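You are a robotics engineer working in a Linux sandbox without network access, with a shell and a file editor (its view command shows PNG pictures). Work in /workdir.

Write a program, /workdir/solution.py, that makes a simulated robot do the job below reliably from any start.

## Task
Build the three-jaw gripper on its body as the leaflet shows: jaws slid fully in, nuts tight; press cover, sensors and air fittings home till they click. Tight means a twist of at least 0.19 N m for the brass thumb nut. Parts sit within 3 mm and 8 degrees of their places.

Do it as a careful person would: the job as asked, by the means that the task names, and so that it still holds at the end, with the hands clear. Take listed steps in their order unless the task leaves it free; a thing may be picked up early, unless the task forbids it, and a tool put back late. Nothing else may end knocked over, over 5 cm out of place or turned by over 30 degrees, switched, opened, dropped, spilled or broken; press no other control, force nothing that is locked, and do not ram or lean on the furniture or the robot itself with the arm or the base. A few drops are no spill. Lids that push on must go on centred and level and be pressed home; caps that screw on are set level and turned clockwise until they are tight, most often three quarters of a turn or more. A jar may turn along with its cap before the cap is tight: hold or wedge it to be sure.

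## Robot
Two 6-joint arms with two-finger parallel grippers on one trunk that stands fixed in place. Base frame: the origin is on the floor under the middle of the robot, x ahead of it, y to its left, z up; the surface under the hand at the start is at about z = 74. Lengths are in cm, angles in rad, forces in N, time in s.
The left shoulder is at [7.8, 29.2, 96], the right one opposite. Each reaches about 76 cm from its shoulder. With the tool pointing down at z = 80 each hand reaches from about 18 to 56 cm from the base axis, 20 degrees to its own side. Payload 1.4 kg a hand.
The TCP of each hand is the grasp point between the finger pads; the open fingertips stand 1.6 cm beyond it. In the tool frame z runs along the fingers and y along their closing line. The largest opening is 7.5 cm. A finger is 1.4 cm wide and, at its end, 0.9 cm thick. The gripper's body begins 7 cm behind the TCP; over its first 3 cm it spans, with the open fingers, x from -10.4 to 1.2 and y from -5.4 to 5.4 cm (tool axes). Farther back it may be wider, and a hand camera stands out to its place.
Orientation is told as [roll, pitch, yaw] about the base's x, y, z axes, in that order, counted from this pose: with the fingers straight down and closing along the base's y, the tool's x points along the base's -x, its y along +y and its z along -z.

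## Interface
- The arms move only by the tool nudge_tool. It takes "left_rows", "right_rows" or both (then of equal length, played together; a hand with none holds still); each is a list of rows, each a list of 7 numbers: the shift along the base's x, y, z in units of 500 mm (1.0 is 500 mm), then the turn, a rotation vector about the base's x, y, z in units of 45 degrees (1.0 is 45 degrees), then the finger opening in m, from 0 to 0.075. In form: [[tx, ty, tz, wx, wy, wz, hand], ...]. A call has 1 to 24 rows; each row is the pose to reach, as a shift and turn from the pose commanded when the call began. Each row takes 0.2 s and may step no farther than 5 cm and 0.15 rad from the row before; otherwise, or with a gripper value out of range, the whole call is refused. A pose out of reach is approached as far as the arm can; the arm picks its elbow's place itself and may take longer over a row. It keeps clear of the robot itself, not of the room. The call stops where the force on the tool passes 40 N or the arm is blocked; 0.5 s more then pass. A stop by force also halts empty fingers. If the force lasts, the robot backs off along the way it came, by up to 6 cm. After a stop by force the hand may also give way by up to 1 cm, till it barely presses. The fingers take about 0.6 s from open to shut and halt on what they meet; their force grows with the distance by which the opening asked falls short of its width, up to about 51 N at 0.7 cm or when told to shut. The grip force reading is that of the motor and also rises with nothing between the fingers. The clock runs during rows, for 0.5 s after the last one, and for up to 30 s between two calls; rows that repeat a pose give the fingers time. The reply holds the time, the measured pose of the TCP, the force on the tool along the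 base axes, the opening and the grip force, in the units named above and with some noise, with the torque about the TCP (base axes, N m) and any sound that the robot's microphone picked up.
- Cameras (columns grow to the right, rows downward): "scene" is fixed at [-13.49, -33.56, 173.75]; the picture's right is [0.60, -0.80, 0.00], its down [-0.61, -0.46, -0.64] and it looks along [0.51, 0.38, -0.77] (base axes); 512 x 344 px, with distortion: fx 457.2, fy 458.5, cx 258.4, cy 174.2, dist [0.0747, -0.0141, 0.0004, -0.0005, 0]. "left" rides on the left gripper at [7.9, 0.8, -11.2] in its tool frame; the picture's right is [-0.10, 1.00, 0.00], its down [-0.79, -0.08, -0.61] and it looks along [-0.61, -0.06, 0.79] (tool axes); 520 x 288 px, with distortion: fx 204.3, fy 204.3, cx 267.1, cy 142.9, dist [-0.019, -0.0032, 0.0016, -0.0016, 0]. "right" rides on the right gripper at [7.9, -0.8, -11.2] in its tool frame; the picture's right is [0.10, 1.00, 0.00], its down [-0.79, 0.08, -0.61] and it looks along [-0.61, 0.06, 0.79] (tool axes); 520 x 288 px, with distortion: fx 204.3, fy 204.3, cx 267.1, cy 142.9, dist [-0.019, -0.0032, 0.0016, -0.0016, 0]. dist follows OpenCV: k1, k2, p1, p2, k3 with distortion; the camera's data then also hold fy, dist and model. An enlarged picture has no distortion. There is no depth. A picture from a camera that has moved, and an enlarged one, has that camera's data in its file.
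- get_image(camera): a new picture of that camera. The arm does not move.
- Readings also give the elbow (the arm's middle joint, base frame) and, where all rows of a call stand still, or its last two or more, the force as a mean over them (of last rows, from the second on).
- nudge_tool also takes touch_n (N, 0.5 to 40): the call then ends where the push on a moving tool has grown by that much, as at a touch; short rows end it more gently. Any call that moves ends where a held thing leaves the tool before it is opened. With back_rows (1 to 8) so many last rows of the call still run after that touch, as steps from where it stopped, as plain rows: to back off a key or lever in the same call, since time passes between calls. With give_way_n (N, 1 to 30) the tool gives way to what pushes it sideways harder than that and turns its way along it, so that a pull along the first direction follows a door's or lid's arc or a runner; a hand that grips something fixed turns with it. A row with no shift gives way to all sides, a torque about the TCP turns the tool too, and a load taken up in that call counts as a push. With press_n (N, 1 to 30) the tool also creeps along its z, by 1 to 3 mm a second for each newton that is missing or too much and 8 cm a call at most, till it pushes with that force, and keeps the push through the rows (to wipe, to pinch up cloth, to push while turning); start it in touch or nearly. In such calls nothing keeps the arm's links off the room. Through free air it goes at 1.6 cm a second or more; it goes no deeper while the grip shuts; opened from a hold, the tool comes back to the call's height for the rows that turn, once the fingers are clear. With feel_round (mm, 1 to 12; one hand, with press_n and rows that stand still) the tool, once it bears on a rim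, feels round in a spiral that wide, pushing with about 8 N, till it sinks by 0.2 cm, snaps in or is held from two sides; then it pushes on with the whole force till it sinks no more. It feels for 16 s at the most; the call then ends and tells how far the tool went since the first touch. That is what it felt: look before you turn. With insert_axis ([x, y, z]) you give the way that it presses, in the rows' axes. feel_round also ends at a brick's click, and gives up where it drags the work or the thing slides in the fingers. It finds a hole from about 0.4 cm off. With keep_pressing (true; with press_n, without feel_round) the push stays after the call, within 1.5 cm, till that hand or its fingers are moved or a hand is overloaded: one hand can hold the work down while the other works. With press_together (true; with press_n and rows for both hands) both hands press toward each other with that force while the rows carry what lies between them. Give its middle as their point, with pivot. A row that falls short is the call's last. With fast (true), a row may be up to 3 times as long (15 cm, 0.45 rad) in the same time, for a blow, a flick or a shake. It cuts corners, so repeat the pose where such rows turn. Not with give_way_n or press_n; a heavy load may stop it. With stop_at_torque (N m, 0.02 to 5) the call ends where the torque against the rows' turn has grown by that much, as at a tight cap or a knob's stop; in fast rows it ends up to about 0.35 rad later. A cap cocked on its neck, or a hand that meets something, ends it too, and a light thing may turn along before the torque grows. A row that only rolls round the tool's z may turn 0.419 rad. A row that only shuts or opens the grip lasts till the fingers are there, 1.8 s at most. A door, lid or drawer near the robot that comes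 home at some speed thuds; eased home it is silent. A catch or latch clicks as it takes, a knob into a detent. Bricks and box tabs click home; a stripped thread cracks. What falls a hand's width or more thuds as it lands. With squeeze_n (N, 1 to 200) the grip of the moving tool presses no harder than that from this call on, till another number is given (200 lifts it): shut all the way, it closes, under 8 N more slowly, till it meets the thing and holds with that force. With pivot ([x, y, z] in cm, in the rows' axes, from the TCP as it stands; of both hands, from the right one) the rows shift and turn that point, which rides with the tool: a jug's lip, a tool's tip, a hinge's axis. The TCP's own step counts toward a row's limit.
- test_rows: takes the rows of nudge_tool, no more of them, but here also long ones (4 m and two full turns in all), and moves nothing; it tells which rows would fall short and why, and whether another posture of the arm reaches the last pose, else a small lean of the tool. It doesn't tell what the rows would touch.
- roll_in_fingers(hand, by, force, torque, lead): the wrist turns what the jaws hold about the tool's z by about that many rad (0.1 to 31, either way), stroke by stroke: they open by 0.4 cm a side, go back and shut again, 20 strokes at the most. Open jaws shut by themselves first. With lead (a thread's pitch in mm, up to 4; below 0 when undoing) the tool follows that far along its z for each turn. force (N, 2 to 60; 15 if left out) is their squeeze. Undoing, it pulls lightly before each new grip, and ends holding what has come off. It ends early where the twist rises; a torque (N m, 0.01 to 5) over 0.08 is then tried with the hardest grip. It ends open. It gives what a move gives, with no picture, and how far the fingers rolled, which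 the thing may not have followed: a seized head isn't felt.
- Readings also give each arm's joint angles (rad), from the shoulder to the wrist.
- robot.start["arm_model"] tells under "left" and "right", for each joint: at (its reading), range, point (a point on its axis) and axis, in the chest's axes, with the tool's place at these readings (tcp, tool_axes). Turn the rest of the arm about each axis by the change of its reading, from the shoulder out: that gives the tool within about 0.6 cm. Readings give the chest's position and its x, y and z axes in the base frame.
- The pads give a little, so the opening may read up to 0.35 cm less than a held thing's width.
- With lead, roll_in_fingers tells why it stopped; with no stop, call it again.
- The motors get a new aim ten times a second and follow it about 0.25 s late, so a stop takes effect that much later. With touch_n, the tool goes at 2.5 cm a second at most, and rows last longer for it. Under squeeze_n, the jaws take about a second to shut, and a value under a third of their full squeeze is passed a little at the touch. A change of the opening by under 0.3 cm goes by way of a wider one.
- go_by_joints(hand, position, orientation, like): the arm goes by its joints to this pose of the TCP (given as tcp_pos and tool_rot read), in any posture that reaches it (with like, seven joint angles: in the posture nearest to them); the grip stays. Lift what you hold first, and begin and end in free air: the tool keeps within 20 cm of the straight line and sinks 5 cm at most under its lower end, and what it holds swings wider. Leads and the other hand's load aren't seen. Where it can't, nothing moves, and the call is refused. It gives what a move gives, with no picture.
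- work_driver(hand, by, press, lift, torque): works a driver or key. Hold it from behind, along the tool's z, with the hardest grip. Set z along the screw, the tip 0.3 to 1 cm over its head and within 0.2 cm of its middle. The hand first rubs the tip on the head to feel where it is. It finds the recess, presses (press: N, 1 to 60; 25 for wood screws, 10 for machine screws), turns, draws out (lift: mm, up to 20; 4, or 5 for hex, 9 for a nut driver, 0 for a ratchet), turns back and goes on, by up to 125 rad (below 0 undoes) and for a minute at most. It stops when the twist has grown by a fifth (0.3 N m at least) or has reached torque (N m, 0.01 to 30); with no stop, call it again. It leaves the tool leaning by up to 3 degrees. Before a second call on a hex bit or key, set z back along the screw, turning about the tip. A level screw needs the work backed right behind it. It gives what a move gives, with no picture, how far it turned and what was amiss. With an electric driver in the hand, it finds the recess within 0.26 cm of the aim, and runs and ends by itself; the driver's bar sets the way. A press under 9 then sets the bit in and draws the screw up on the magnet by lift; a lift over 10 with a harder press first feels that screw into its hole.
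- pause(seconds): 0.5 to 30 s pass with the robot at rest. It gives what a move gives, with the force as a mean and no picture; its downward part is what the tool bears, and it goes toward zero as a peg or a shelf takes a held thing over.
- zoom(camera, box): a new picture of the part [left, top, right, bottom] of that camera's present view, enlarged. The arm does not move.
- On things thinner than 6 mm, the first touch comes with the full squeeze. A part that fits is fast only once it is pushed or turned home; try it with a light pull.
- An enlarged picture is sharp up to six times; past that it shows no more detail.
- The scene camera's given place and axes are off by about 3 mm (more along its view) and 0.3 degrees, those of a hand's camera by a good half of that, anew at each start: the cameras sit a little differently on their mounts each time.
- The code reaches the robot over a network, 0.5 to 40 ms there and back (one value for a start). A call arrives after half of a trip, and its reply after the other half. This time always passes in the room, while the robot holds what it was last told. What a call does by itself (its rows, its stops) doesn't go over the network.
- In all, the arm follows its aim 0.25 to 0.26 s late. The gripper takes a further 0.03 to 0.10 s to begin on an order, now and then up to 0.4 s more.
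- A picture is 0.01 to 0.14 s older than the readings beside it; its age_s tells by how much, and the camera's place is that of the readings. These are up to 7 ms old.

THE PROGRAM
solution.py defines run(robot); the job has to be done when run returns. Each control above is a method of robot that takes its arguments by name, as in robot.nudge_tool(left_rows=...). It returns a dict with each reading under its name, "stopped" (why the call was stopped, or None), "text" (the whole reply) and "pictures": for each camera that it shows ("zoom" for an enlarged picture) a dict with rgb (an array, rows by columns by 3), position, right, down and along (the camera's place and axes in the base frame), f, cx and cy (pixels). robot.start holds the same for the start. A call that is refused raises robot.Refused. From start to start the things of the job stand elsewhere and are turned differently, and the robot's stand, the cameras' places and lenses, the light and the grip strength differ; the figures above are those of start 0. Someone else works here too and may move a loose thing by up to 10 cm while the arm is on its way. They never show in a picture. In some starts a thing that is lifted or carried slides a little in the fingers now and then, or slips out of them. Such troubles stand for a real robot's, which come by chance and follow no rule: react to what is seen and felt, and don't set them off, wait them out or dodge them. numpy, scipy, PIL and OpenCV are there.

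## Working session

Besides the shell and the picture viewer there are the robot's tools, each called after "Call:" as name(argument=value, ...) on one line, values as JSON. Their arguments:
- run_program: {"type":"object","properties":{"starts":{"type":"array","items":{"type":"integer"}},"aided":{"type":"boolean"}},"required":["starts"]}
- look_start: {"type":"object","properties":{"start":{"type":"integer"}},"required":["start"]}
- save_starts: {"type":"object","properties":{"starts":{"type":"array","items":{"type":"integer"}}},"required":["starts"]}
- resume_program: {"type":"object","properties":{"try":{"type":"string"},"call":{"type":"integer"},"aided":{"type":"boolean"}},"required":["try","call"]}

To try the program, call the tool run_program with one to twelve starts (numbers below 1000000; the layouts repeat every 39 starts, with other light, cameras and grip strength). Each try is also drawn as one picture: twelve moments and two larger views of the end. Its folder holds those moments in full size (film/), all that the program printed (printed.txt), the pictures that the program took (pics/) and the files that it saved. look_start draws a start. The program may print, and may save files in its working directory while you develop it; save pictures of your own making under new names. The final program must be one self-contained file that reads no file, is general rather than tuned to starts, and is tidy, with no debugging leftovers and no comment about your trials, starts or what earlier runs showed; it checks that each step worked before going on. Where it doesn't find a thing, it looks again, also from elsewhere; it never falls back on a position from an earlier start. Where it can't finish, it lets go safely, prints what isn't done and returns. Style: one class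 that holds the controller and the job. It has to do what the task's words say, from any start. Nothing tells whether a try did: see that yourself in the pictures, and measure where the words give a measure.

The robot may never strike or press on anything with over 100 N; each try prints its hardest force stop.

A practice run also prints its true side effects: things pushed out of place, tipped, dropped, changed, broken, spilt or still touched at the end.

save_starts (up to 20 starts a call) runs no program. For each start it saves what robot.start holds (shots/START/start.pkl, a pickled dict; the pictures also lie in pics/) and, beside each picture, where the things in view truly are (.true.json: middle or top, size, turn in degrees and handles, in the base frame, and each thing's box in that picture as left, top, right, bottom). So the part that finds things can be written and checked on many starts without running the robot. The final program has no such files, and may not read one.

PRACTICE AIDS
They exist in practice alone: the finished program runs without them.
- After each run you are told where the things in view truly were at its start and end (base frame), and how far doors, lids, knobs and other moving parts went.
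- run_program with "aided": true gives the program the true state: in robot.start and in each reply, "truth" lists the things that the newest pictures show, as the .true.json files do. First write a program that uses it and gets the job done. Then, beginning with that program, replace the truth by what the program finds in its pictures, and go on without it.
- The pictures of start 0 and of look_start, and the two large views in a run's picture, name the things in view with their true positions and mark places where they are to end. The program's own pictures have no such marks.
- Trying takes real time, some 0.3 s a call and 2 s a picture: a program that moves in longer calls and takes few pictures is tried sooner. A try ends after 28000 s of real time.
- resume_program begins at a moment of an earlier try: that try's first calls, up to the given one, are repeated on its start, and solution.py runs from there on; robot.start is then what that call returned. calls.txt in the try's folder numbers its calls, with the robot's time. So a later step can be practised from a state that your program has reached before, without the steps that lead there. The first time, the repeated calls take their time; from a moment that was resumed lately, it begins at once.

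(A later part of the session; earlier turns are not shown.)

```bash
cd /workdir; cat src/g_skills.py
```

```text
    # ---- seeing the work

    def stack(self, slot):
        return [part for part in self.built if slot is not None and part.goal.slot == slot]

    def find_stack(self, view, B, stack):
        """The pose of a jaw with what is on it, which may have slid out of its slot a little."""
        foot, shift = stack[0].goal.seat, B @ inv(self.body)
        shape = mesh([s for p in stack for s in placed(p.kind.shape.solids, inv(foot) @ p.goal.seat)])
        others = [(BODY, B)] + [(p.kind.shape, shift @ p.T) for p in self.loose + self.built if p not in stack]
        last = (inv(self.body @ foot) @ stack[0].T)[0, 3]
        T, support = B @ foot, 0.0
        for out in sorted(np.arange(0, 3.3, 0.25), key=lambda x: abs(x - last)):
            fit = track(view, shape, B @ foot @ pose((out, 0, 0)), (0.3, 0.06, 0.04, 0.005, 0.005, 0.015), others,
                        (6, 4, 3, 2), 3)
            T, support = max((T, support), fit, key=lambda f: f[1])
            if support > 0.7 and abs(out - last) > 0.25:
                break
        self.show(view, "stack", [(shape, T)], support, twist(inv(B @ foot) @ T))
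        if support < 0.25:
            raise Trouble("a jaw is not seen well")
        for part in stack:
            part.T = inv(shift) @ T @ inv(foot) @ part.goal.seat
        return T

    def sight(self, arm, goal):
        """Looks at a goal. Returns the view, and the body's and the seat's pose as this view has them."""
        marks = [apply(goal.seat, (0, 0, 0)), apply(goal.seat, (0, 0, goal.entry))]
        marks += [BODY_TOP * UP] * (goal.slot is not None)
        view = self.look(arm, apply(self.body, np.array(marks)), 3.5)
        stack = self.stack(goal.slot)
        firm = [part for part in self.built if part.goal.done and part not in stack]
        work = mesh(BODY.solids + [s for p in firm for s in placed(p.kind.shape.solids, inv(self.body) @ p.T)])
        others = [(p.kind.shape, p.T) for p in self.loose + self.built if p not in firm]
        fits = [track(view, work, T, (0.3, 0.3, 0.3, 0.01, 0.01, 0.01), others, (8, 5, 3, 2, 2), prior=self.body)
                for T in [self.body] + slide(view, work, [self.body], 40, others)]
        B, support = max(fits, key=lambda fit: fit[1] - 0.1 * norm(fit[0][:3, 3] - self.body[:3, 3]))
        self.show(view, "body", [(work, B)], support, twist(inv(self.body) @ B))
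        if support < 0.25 + 0.3 * min(norm(B[:3, 3] - self.body[:3, 3]), 0.45):
            raise Trouble("the body is not seen well")
        below = [part for part in stack if part.goal is not goal]
        if not below:
            return view, B, B @ goal.seat
        return view, B, self.find_stack(view, B, below) @ inv(below[0].goal.seat) @ goal.seat

    def locate(self, arm, part):
        """Finds a part that has been put in. Returns its pose as the view has it, and its twist from its seat."""
        goal, shape = part.goal, part.kind.shape
        view, B, seat = self.sight(arm, goal)
        others = [(other, B @ inv(self.body) @ T) for other, T in self.things(part)]
        shifts = [(x, 0, 0) for x in np.arange(0, 4.1, 0.4)] if part.kind is JAW else [
            (0, 0, z) for z in np.arange(0, goal.entry + 0.1, 0.35)]
        fits = [track(view, shape, T, (0.15, 0.15, 0.2, 0.04, 0.04, 0.08), others, (8, 5, 3, 2, 2), 3)
                for T in seat @ pose(shifts)]
        if part.kind is RING and max(support for _, support in fits) < 0.55:
            fits += [track(view, shape, seat @ lift(2.0) @ about(2, yaw) @ about(1, tilt) @ pose(-shape.middle),
                           (0.2, 0.2, 0.3, 0.15, 0.15, 0.08), others, (10, 8, 5, 3, 2, 2), 3)
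                     for yaw, tilt in product(np.arange(24) * np.pi / 12, (0.6, 0.9, 1.1, 1.3, 1.5))]
        T, support = max(fits, key=lambda fit: fit[1] - 0.03 * norm(fit[0][:3, 3] - seat[:3, 3]))
        miss = twist(inv(seat) @ T) * (1, 1, 1, 1, 1, not part.kind.axial)
        self.show(view, "done", [(shape, T)], part.kind.name, support, miss)
        if support < 0.35:
            return None, None
        part.T = self.body @ inv(B) @ T
        return T, miss

    def view_of(self, goal, turn):
        """Brings a camera to see a goal; each turn gives another view. Returns the arm."""
        middle = apply(self.body @ goal.seat, (0, 0, 1.0))
        choices = [(abs(q[5] - 0.7 * (-1) ** turn * (turn > 0)) + 0.05 * norm(middle - arm.base), arm, X)
                   for arm in self.arms for away in (18, 21, 24)
                   for X, q in zip(*self.viewpoints(arm, middle, away, (0.2, 0.35, 0.5)))]
        if not choices:
            raise Trouble(f"no view of the {goal.kind.name}")
        _, arm, X = min(choices, key=lambda choice: choice[0])
        self.travel(arm, X)
        return arm

    # ---- putting parts in

    def line_up(self, arm, goal, over):
        """Measures the held part and its seat, and comes to rest with the part at this pose from the seat."""
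        self.measure_held(arm)
        seat = self.sight(arm, goal)[2]
        self.carry(arm, seat @ over, speed=6, shake=1.0)
        self.measure_held(arm)
        return self.sight(arm, goal)[2]

    def view_error(self, arm, seat, sunk):
        """A camera errs mostly along its view. Tells where to aim across the seat, if the held part seems to have
        sunk this far into what it stands on, and which way the view runs."""
        ray = seat[:3, :3].T @ arm.tool[:3, :3] @ unit(PAD - CAMERA)
        return 0.6 * np.clip(sunk + 0.08, -0.45, 0.3) * ray[:2] / min(ray[2], -0.35), unit(ray[:2])

    def dips(self, arm, goal):
        """Dips the held part at its hole or stud again and again, each time allowing for the last miss.

        Whenever it may have entered, this yields the seat and the pose that the part was aimed at."""
        for steps in ([(0, 0), (0, 0), (0.15, 0), (-0.15, 0)], [(0, 0), (0, 0.13), (0, -0.13), (0.28, 0)],
                      [(0, 0), (0.14, 0.14), (0.14, -0.14), (-0.28, 0)]):
            seat, shift, sunk = self.line_up(arm, goal, lift(goal.entry + 0.8)), np.zeros(3), -0.08
            for along, across in steps:
                middle, (x, y) = self.view_error(arm, seat, sunk)
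                mouth = seat @ pose((*(middle + (along * x - across * y, along * y + across * x)), goal.entry))
                for _ in range(3):
                    self.carry(arm, mouth @ pose(shift + 0.7 * UP), mouth @ pose(shift - 0.7 * UP), speed=1.5)
                    *miss, sunk = self.off(arm, mouth)
                    self.log("dip", (along, across), np.r_[middle, miss, sunk])
                    if sunk < (-0.12 if goal.kind is NUT else -0.34) or norm(miss) < 0.09:
                        yield seat, mouth @ pose(shift - 0.7 * UP)
                    if norm(miss) < 0.09:
                        break
                    shift[:2] -= 0.6 * np.clip(miss, -0.4, 0.4)
            self.carry(arm, seat @ lift(goal.entry + 2.0), speed=4)
        raise Trouble(f"the {goal.kind.name} does not go in")

    def enter_hole(self, arm, goal, push, depth):
        """Finds the hole or stud, so that the held part sinks this deep under this push. Returns the seat."""
        for seat, aim in self.dips(arm, goal):
            self.carry(arm, aim @ lift(min(0.35 - depth, -0.15)), speed=1.5, force=-push * UP)
            self.log("probe", self.off(arm, seat @ lift(goal.entry)))
            if self.off(arm, seat)[2] < goal.entry - depth:
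                return seat

    def lower_in(self, arm, goal):
        """Lowers the held part into the bore or onto a stud, and lets it go."""
        seat = self.enter_hole(arm, goal, *((0.0, 0.36) if goal.kind is RING else (1.0, 0.7)))
        force = seat[:3, :3] @ (-0.5 * (goal.slot is not None), 0, -1.5)
        for k in range(9):
            height = self.off(arm, seat)[2]
            if height < goal.release + 0.05:
                break
            lower = seat @ lift(max(height - 1.5, goal.release - 0.1))
            self.carry(arm, lower, speed=2, force=force, shake=0.5 * (k > 3))
            self.log("lower", self.off(arm, seat))
        if self.off(arm, seat)[2] > goal.release + 0.6:
            raise Trouble(f"the {goal.kind.name} sticks on its way down")
        self.relax(arm)
        self.let_go(arm)

    def press_in(self, arm, goal):
        """Presses the held part in, harder and harder, till it clicks."""
        self.clicked = False
        seat = self.enter_hole(arm, goal, *((1.0, 0.55) if goal.kind is COVER else (6.0, 0.68)))
        for push in (4, 7, 10, 14, 18, 22, 25)[goal.kind is not COVER:]:
            if self.clicked:
                break
            self.carry(arm, seat @ lift(max(self.off(arm, seat)[2] - 0.3, 0)), speed=2, force=-push * UP)
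            self.log("press", push, self.off(arm, seat))
        if not self.clicked:
            raise Trouble(f"the {goal.kind.name} does not click")
        goal.clicked = True
        self.relax(arm)
        self.let_go(arm)

    def push_jaw(self, arm, seat):
        """Slides the held jaw on till it is home. The push is aimed at its foot, so that it doesn't tilt and jam.
        Returns how far out it then seems."""
        inward = -seat[:3, 0]
        for k in range(8):
            out = self.off(arm, seat)[0]
            last = out < 0.9
            self.carry(arm, seat @ pose((max(out - 1.5, 0), 0, 0)), speed=1.5, force=inward * (3 if last else 2),
                       shake=0.6 * (last or k > 3))
            self.log("push", self.off(arm, seat), twist(inv(seat) @ arm.tool @ arm.held.T)[3:])
            if last and self.off(arm, seat)[0] < 0.1:
                break
        for push in (1.5, 0.5):
            self.move(arm, arm.tool, force=push * inward)
        return self.off(arm, seat)[0]

    def shove(self, arm, seat, force, shake=0.6):
        """Pushes the held jaw from where it is. Returns how far out its nose then seems."""
        ahead = seat @ pose(self.off(arm, seat) - (0.1, 0, 0))
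        self.carry(arm, ahead, speed=1.5, force=seat[:3, :3] @ force, shake=shake)
        self.log("shove", force, self.off(arm, seat, NOSE), twist(inv(seat) @ arm.tool @ arm.held.T)[3:])
        return self.off(arm, seat, NOSE)[0]

    def find_slot(self, arm, seat, asides):
        """Feels with the held jaw's nose for the body's face, down it for the ledge, and along that for the slot.
        Tells whether the nose is in."""
        self.carry(arm, seat @ pose((MOUTH, 0, 0.45)), seat @ pose((FACE - 0.6, 0, 0.45)), speed=1.5)
        face = max(self.off(arm, seat, NOSE)[0], FACE - 0.4)
        self.carry(arm, seat @ pose((face - 0.3, 0, -0.5)), speed=1.5, force=seat[:3, :3] @ (-0.5, 0, -1.5))
        _, _, ledge = self.off(arm, seat, NOSE)
        middle, shift, tried = self.view_error(arm, seat, ledge)[0][1], 0.0, []
        self.log("land", face, self.off(arm, seat, NOSE), middle)
        if not -0.75 < ledge < 0.6:
            return False
        entered = face - 0.55  # a push on the face itself bends the arm by less than this
        for aside in middle + np.copysign(1, middle) * np.array(asides):
            if any(abs(aside - y) < 0.1 for y in tried):
                continue
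            for _ in range(3):
                out, y, _ = self.off(arm, seat, NOSE)
                if abs(y - aside) < 0.09 or out < entered:
                    break
                spot = seat @ pose((face + 0.3, aside + shift, ledge))
                self.carry(arm, spot @ lift(0.6), spot @ pose((-0.3, 0, 0.3)), spot @ pose((-0.6, 0, -0.4)), speed=1.5)
                shift -= 0.6 * np.clip(self.off(arm, seat, NOSE)[1] - aside, -0.4, 0.4)
                self.log("hop", aside, self.off(arm, seat, NOSE))
            if self.shove(arm, seat, (-4, 0, -2.5)) < entered:
                return True
            tried.append(self.off(arm, seat, NOSE)[1])
        return any(self.shove(arm, seat, (-3, side, -3), 0.8) < entered for side in (2, -2, 3, -3, 4.5, -4.5))

    def slide_in(self, arm, goal):
        """Sets the held jaw's nose in its slot and slides the jaw home."""
        for asides in ((0, 0.22, -0.22, 0.44), (0, 0.2, -0.2, 0.42, -0.42), (0.1, -0.1, 0.32, -0.32, 0.55, -0.55)):
            seat = self.line_up(arm, goal, pose((MOUTH + 0.2, 0, 0.7)))
            if self.find_slot(arm, seat, asides):
                self.measure_held(arm)
                if self.off(arm, seat, NOSE)[0] < FACE - 0.3 and self.push_jaw(arm, seat) < 1.5:
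                    self.let_go(arm, 1.0)
                    return
            self.back_out(arm, goal)
        raise Trouble("the jaw does not enter its slot")

    def start_nut(self, arm, goal):
        """Sets the held nut level on its stud, starts it on the thread and lets it go."""
        for seat, _ in self.dips(arm, goal):
            self.measure_held(arm)
            seat = self.sight(arm, goal)[2]
            miss = self.off(arm, seat)
            self.log("perch", miss)
            across = seat[:3, :2] @ miss[:2] @ arm.tool[:3, 1]
            if abs(across) < 0.14 and norm(miss[:2]) < min(0.2, goal.entry + 0.03 - miss[2]):
                poses = pose(seat[:3, 3]) @ about(2, -np.arange(0, 1.3, 0.2)) @ pose(-seat[:3, 3]) @ arm.tool
                free = np.cumprod(backward(arm, poses)[1] > 0.03).astype(bool)
                self.move(arm, arm.tool, *poses[free], force=seat[:3, :3] @ (-0.5, 0, -2))
                self.relax(arm)
                self.let_go(arm, 1.2, 3.0)
                return

    def back_out(self, arm, goal):
        """Takes the held part out of its slot or hole, or off its stud."""
        seat = self.body @ goal.seat
        self.relax(arm)
        out, _, height = self.off(arm, seat)
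        if goal.kind is JAW and height < 1 and out < MOUTH + 0.5:
            self.move(arm, pose((MOUTH + 0.6 - out) * seat[:3, 0]) @ arm.tool, speed=2, force=1.5 * seat[:3, 0])
        self.move(arm, lift(max(goal.entry + 2.5 - height, 0.5)) @ arm.tool, speed=3)

    # ---- finishing what has been put in

    def regrip(self, part):
        """Grips a part that is on the body. Returns the arm."""
        grips = self.grips(part.kind)
        cost, poses = self.options(part.kind, grips, rise(part.T), 1.2, part)
        a, g = np.unravel_index((cost + grips.dislike).argmin(), cost.shape)
        if not np.isfinite(cost[a, g]):
            raise Trouble(f"the {part.kind.name} cannot be gripped again")
        plan = Rec(arm=self.arms[a], part=part, take=poses[a, g], width=grips.widths[g])
        plan.arm.opening = plan.width + 1.2
        self.travel(plan.arm, lift(5) @ plan.take)
        self.close_on(plan)
        return plan.arm

    def slide_home(self, slot):
        """Grips the topmost part on a jaw and pushes the jaw fully in."""
        stack = self.stack(slot)
        arm = self.regrip(stack[-1])
        width, arm.held = arm.held.width, None
        try:
            view, B, seat = self.sight(arm, stack[0].goal)
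            arm.held = Rec(kind=JAW, T=inv(arm.tool) @ self.find_stack(view, B, stack), width=width)
            self.push_jaw(arm, seat)
        except self.faults:
            arm.shunned.append(arm.tool)
            raise
        finally:
            self.let_go(arm, 1.2)
        return arm

    def stroke(self, arm, nut):
        """The longest free clockwise sweep of the tool round a nut, as turns of the tool a tenth of a rad apart."""
        best, things = [], self.things(nut)
        for pitch in (0.15, 0.0, 0.3, -0.15, 0.45, 0.6, 0.75, -0.3):
            turns = leaning(-np.arange(0, 4 * np.pi, 0.1), pitch)
            poses = tool_at(apply(nut.T, NUT_GRIP) + np.array([[[0, 0, 3]], [[0, 0, 0]]]), turns, PAD)
            free = (backward(arm, poses)[1].min(0) > 0.13) & (self.clearance(None, poses[1], 3.7, things) > 0.5)
            for first, last in np.flatnonzero(np.diff(np.r_[0, free, 0])).reshape(-1, 2):
                best = turns[first:last] if last - first > len(best) + 3 else best
        return best

    def turn_nut(self, arm, poses, inward, pace, idle):
        """One stroke with the nut gripped, in pieces that get short once the twist grows. Idle collects the
        readings of the free turning. Returns how many of the poses were used, and whether the nut is tight."""
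        done, twists = 0, [0.0] * 8
        while done < len(poses) - 1:
            piece = poses[done + 1:done + 1 + pace]
            done += len(piece)
            self.move(arm, *piece, force=0.7 * inward - UP)
            reading = (arm.torque + np.cross(arm.tool[:3, 3] - apply(arm.tool, PAD), arm.force) / 100)[2]
            twists.append(reading - np.median(idle))
            self.log("twist", done, reading, twists[-1]) if twists[-1] > 0.09 else None
            if min(twists[-2:]) > 2 * TIGHT or min(twists[-3:]) > 1.45 * TIGHT or np.median(twists[-8:]) > 1.3 * TIGHT:
                return done, True
            if twists[-1] > 0.1:
                pace = 1
            else:
                idle.append(reading)
                pace = max(pace, 3)
        return done, False

    def tighten(self, nut):
        """Turns a nut down stroke by stroke till it is tight on its sleeve. Returns the arm."""
        arm, turns = max(((arm, self.stroke(arm, nut)) for arm in self.arms),
                         key=lambda choice: len(choice[1]) * (1.0 if choice[0].parked else 1.3))
        self.log("stroke", arm.hand, len(turns), len(turns) and np.degrees(np.arcsin(-turns[0][2, 0])))
        if len(turns) < 5:
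            raise Trouble("there is no room to turn a nut")
        inward, idle = -(self.body @ nut.goal.seat)[:3, 0], [0.1] * 3
        arm.opening = 3.7
        self.travel(arm, tool_at(apply(nut.T, NUT_GRIP) + 3 * UP, turns[0], PAD))
        for _ in range(600 // len(turns)):
            T, miss = self.locate(arm, nut)
            if T is None or norm(miss[:2]) > 0.4:
                raise Trouble("the nut is not seen on its stud")
            poses = tool_at(apply(T, NUT_GRIP), turns, PAD)
            self.reach(arm, poses[0])
            self.pinch(arm, NUT.holds[0][1], NUT)
            done, tight = self.turn_nut(arm, poses, inward, 13 if miss[2] > 0.3 else 3, idle)
            if tight and miss[2] < 0.4:
                for push in (2.5, 1.5, 0.5):
                    self.move(arm, arm.tool, force=push * inward)
                self.let_go(arm, 1.3, 3.0)
                nut.tight = True
                return arm
            if tight:
                self.move(arm, *poses[done::-1])
                done = 0
            self.relax(arm)
            self.grip(arm, 3.7, 2)
            self.move(arm, *poses[done::-1])
        raise Trouble("a nut does not get tight")

    def finish(self, part, arm=None):
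        """Checks a part that has been put in and does one thing that it still needs. Returns the arm that did it,
        or None if nothing is left to do."""
        goal = part.goal
        for turn in range(3):
            arm = self.view_of(goal, turn) if turn or arm is None else arm
            T, miss = self.locate(arm, part)
            if T is not None or goal.clicked:
                break
        else:
            self.built.remove(part)
            raise Trouble(f"the {part.kind.name} is not in its place")
        if part.kind is NUT and not part.tight and norm(miss[:2]) < 0.4:
            return self.tighten(part)
        if goal.clicked or part.kind is JAW or part.tight or (
                goal.skill != self.press_in and norm(miss[:3]) < 0.3 and norm(miss[3:]) < 0.13):
            out = (inv(self.body @ goal.seat) @ self.stack(goal.slot)[0].T)[0, 3] if goal.slot is not None else 0.0
            if out > (0.18 if part.kind in (JAW, NUT) else 0.6):
                return self.slide_home(goal.slot)
            part.T = self.body @ goal.seat @ pose((max(out, 0), 0, 0))
            return None
        if part.kind is RING and abs(part.T[2, 2]) < 0.95:
            downhill = unit(part.T[:3, 2] * (1, 1, 0)) * np.sign(part.T[2, 2])
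            start = apply(self.body, (BODY_TOP - 0.3) * UP) + 1.25 * downhill
            return self.drag(part, start, -2.6 * downhill - 0.5 * UP)
        arm = self.regrip(part)
        self.built.remove(part)
        self.put_in(arm, goal, True)
        return arm
```

```bash
cd /workdir; sed -n 715,775p runs/047_start188/log.txt | cut -c1-260; echo ------; grep -n -B22 -A6 "TROUBLE.*stopped" runs/047_start194/log.txt | cut -c1-260; echo -----; grep -n -B22 -A6 "TROUBLE.*stopped" runs/047_start173/log.txt | cut -c1-260
```

```text
[1196 1918s] v/438_inspect [('fitting', 1, 0.58)]
[1197 1918s] v/439_inspect []
[1197 1918s] v/440_scan 3
[1198 1918s] v/441_inspect [('fitting', 1, 0.58)]
[1205 1932s] v/442_inspect []
[1206 1932s] v/443_inspect []
[1206 1932s] v/444_scan 3
[1207 1932s] v/445_inspect [('fitting', 1, 0.41)]
[1207 1932s] TROUBLE no steady view of the fitting
[1212 1938s] v/446_inspect []
[1213 1938s] v/447_inspect []
[1214 1938s] v/448_inspect []
[1215 1938s] v/449_inspect []
[1215 1938s] v/450_scan 3
[1215 1938s] plan fitting (np.float64(13.592672038624674), 'left', array([ 28.266, -13.757,  74.319]), array([46., 30., 75.]))
[1222 1955s] v/451_inspect []
[1222 1955s] v/452_scan 3
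[1223 1955s] by edges fitting 0.377
[1223 1955s] v/453_inspect []
[1227 1961s] v/454_inspect [('fitting', 1, 0.54)]
[1228 1961s] v/455_inspect []
[1229 1961s] v/456_inspect []
[1229 1961s] v/457_scan 3
[1230 1961s] by edges fitting 0.696
[1230 1961s] v/458_inspect [('fitting', -1, 0.7)]
[1230 1961s] TROUBLE the fitting cannot be gripped as planned
[1235 1969s] v/459_inspect []
[1235 1969s] v/460_scan 3
[1235 1969s] plan fitting (np.float64(10.23400717604111), 'right', array([28.396, -8.109, 75.062]), array([36.103, -1.419, 75.94 ]))
[1242 1981s] v/461_inspect []
[1243 1981s] v/462_inspect []
[1243 1981s] v/463_scan 3
[1244 1981s] v/464_inspect [('fitting', 1, 0.4)]
[1251 1995s] v/465_inspect []
[1251 1995s] v/466_scan 3
[1252 1995s] by edges fitting 0.371
[1252 1995s] v/467_inspect []
[1256 2002s] v/468_inspect []
[1257 2002s] v/469_inspect []
[1258 2002s] v/470_inspect []
[1258 2002s] v/471_scan 2
[1259 2002s] v/472_inspect [('fitting', 1, 0.54)]
[1266 2019s] v/473_inspect []
[1266 2019s] v/474_scan 3
[1267 2019s] v/475_inspect [('fitting', 1, 0.65)]
[1271 2024s] v/476_between 0.664 [ 0.008 -0.084 -0.036] [ 0.004  0.001 -0.001]
[1273 2026s] SHORT t: 2026.0
left_tcp_pos: [27.05, 56.81, 98.03]
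left_tool_rot: [-0.054, -0.213, 0.969]
left_ft_force: [0.5, 0.4, 0.7]
left
[1273 2026s] TROUBLE the right arm was stopped: stopped in row 3 (right hand): the force on the tool passed its limit at 40 N (the readings are from after the stop); the commanded pose is now the measured one
[1277 2029s] v/477_scan 3
[1277 2029s] plan fitting (np.float64(12.686339513042796), 'right', array([28.306, -7.787, 74.849]), array([ 40., -16.,  75.]))
[1282 2036s] v/478_inspect []
[1282 2036s] v/479_scan 3
[1283 2036s] v/480_inspect [('fitting', 1, 0.64)]
[1287 2042s] v/481_between 0.669 [-0.017 -0.006 -0.035] [-0.     0.002  0.01 ]
[1289 2046s] reach [-0.348 -0.087  0.419]
[1290 2049s] reach [-0.342 -0.08   0.383]
[1291 2052s] reach [-0.326 -0.057  0.378]
------
780-[1306 2079s] reach [-0.041  0.144  0.101]
781-[1307 2079s] v/471_between 0.575 [-0.052 -0.011 -0.002] [-0.     0.006 -0.002]
782-[1308 2081s] gripped sensor left 1.22 1.38 pitch 46.261
783-[1310 2082s] v/472_held 0.618 0.542 [-0.05  -0.    -0.31  -0.004 -0.007  0.013] [-0.194 -0.     1.558]
784-[1310 2082s] bring 0.52 [36.044 -8.939 75.94 ]
785-[1314 2090s] v/473_held 0.613 0.59 [ 0.01  -0.002  0.044 -0.001  0.001 -0.009] [-0.171 -0.002  1.52 ]
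786-[1315 2090s] v/474_body 0.784 [-0.06  -0.256  0.575 -0.003 -0.001 -0.007]
787-[1317 2094s] v/475_held 0.608 0.591 [ 0.    -0.003 -0.002 -0.002 -0.001 -0.029] [-0.172 -0.005  1.521]
788-[1318 2094s] v/476_body 0.781 [-0.128 -0.205  0.314 -0.004 -0.001 -0.007]
789-[1319 2097s] dip (0, 0) [-0.    -0.    -0.134 -0.022 -0.398]
790-[1320 2098s] probe [-0.258 -0.087 -1.175]
791-[1321 2099s] press 7 [-0.175 -0.038  0.045]
792-[1322 2100s] press 10 [-0.223 -0.08   0.001]
793-[1323 2100s] SHORT , approached as far as the arm can: row 2 (row 2: the arm would meet the robot's body; short by 0.7 cm and 0.017 rad)
794-ri
795-[1323 2100s] HEARD snap
796-[1323 2100s] press 14 [-0.228 -0.059 -0.492]
797-[1325 2102s] SHORT t: 2102.1
798-left_tcp_pos: [33.56, -10.63, 80.42]
799-left_tool_rot: [0.035, 0.752, -2.721]
800-left_ft_force: [0.1, -1.6, 1.1]
801-lef
802:[1325 2102s] TROUBLE the left arm was stopped: stopped in row 1 (left hand): the force on the tool passed its limit at 40 N (the readings are from after the stop); the commanded pose is now the measured one
803-[1330 2105s] v/477_inspect []
804-[1330 2105s] v/478_scan 0
805-[1336 2118s] v/479_body 0.763 [-0.018  0.037  0.171 -0.004 -0.008  0.004]
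806-[1336 2118s] v/480_done sensor 0.716 [-0.026 -0.015  0.128 -0.013 -0.023 -0.   ]
807-[1336 2118s] STEP DONE sensor
808-[1339 2121s] v/481_body 0.686 [ 0.082 -0.192  0.022 -0.007  0.006 -0.003]
-----
618-[1059 1733s] reach [-0.104 -0.111  0.22 ]
619-[1060 1736s] reach [-0.023  0.031 -0.051]
620-[1061 1736s] v/386_between 0.673 [ 0.066 -0.047  0.088] [ 0.001 -0.003  0.022]
621-[1062 1737s] gripped fitting right 1.35 1.5 pitch 35.315
622-[1064 1738s] v/387_held 0.712 0.714 [-0.009  0.005  0.004  0.01   0.009 -0.015] [-0.139  0.005  1.025]
623-[1064 1738s] bring 0.959 [31.19   1.233 75.94 ]
624-[1067 1745s] v/388_held 0.705 0.689 [-0.014 -0.007  0.006 -0.003 -0.001 -0.13 ] [-0.131 -0.001  1.012]
625-[1068 1745s] v/389_body 0.614 [-0.118  0.026  0.155  0.003 -0.008 -0.001]
626-[1070 1750s] v/390_held 0.661 0.655 [-0.019  0.001  0.006 -0.001 -0.     0.06 ] [-0.119 -0.001  0.996]
627-[1071 1750s] v/391_body 0.593 [-0.058 -0.026  0.111  0.005 -0.008 -0.003]
628-[1072 1754s] dip (0, 0) [-0.    -0.    -0.011 -0.08  -0.444]
629-[1073 1754s] probe [-0.122 -0.12  -0.939]
630-[1074 1755s] press 7 [-0.192 -0.102  0.272]
631-[1075 1756s] press 10 [-0.211 -0.187  0.103]
632-[1076 1757s] press 14 [-0.332 -0.322  0.043]
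633-[1077 1758s] press 18 [-0.469 -0.376 -0.067]
634-[1078 1759s] press 22 [-0.705 -0.634 -0.335]
635-[1079 1760s] SHORT t: 1760.1
636-left_tcp_pos: [27.2, 56.47, 98.16]
637-left_tool_rot: [-0.031, -0.206, 0.93]
638-left_ft_force: [0.2, -0.4, -0.3]
639-left
640:[1081 1763s] TROUBLE the right arm was stopped: stopped in row 1 (right hand): the arm was blocked (hand on something outside); the commanded pose is now the measured one
641-[1081 1763s] bring 0.24 [30. 16. 74.]
642-[1084 1766s] v/392_scan 2
643-[1086 1771s] set down [0.161 0.208 0.19 ] [-0.1 -0.7  3.5]
644-[1089 1775s] plan fitting (np.float64(0.8220705128434019), 'left', array([30., 16., 74.]), array([31.19 ,  1.233, 75.94 ]))
645-[1097 1789s] v/393_inspect []
646-[1097 1789s] v/394_scan 3
```

```bash
cd /workdir; ls runs/047_start194 | head -20; grep -n -i "force\|stop" runs/047_start194/printed.txt | head; sed -n 1318,1330p runs/047_start194/calls.txt | cut -c1-400; echo; sed -n 1268,1278p runs/047_start188/calls.txt | cut -c1-400; cat dev/main.py
```

```text
calls.txt
film
film.png
log.txt
moves.pkl
pics
printed.txt
solution.py
v
1:Trouble: the left arm was stopped: stopped in row 1 (left hand): the force on the tool passed its limit at 40 N (the readings are from after the stop); the commanded pose is now the measured one.
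1318 2094.6 s zoom
1319 2097.0 s nudge_tool
1320 2098.0 s nudge_tool
1321 2098.7 s nudge_tool
1322 2099.5 s nudge_tool
1323 2100.4 s nudge_tool
1324 2101.2 s nudge_tool
1325 2102.1 s nudge_tool
1326 2102.8 s nudge_tool
1327 2103.8 s nudge_tool
1328 2105.4 s nudge_tool
1329 2105.5 s get_image
1330 2105.6 s zoom

1268 2022.4 s nudge_tool
1269 2022.5 s test_rows
1270 2023.6 s nudge_tool
1271 2023.6 s zoom
1272 2025.0 s nudge_tool
1273 2026.0 s nudge_tool
1274 2026.8 s nudge_tool
1275 2027.7 s nudge_tool
1276 2029.4 s nudge_tool
1277 2029.4 s get_image
1278 2033.9 s nudge_tool
import sys; sys.path.insert(0,'/workdir/dev')
from harness import *
def run(robot):
    s=Dbg(robot)
    try: s.work()
    except Exception: traceback.print_exc(file=sys.stdout)
    s.close()
```

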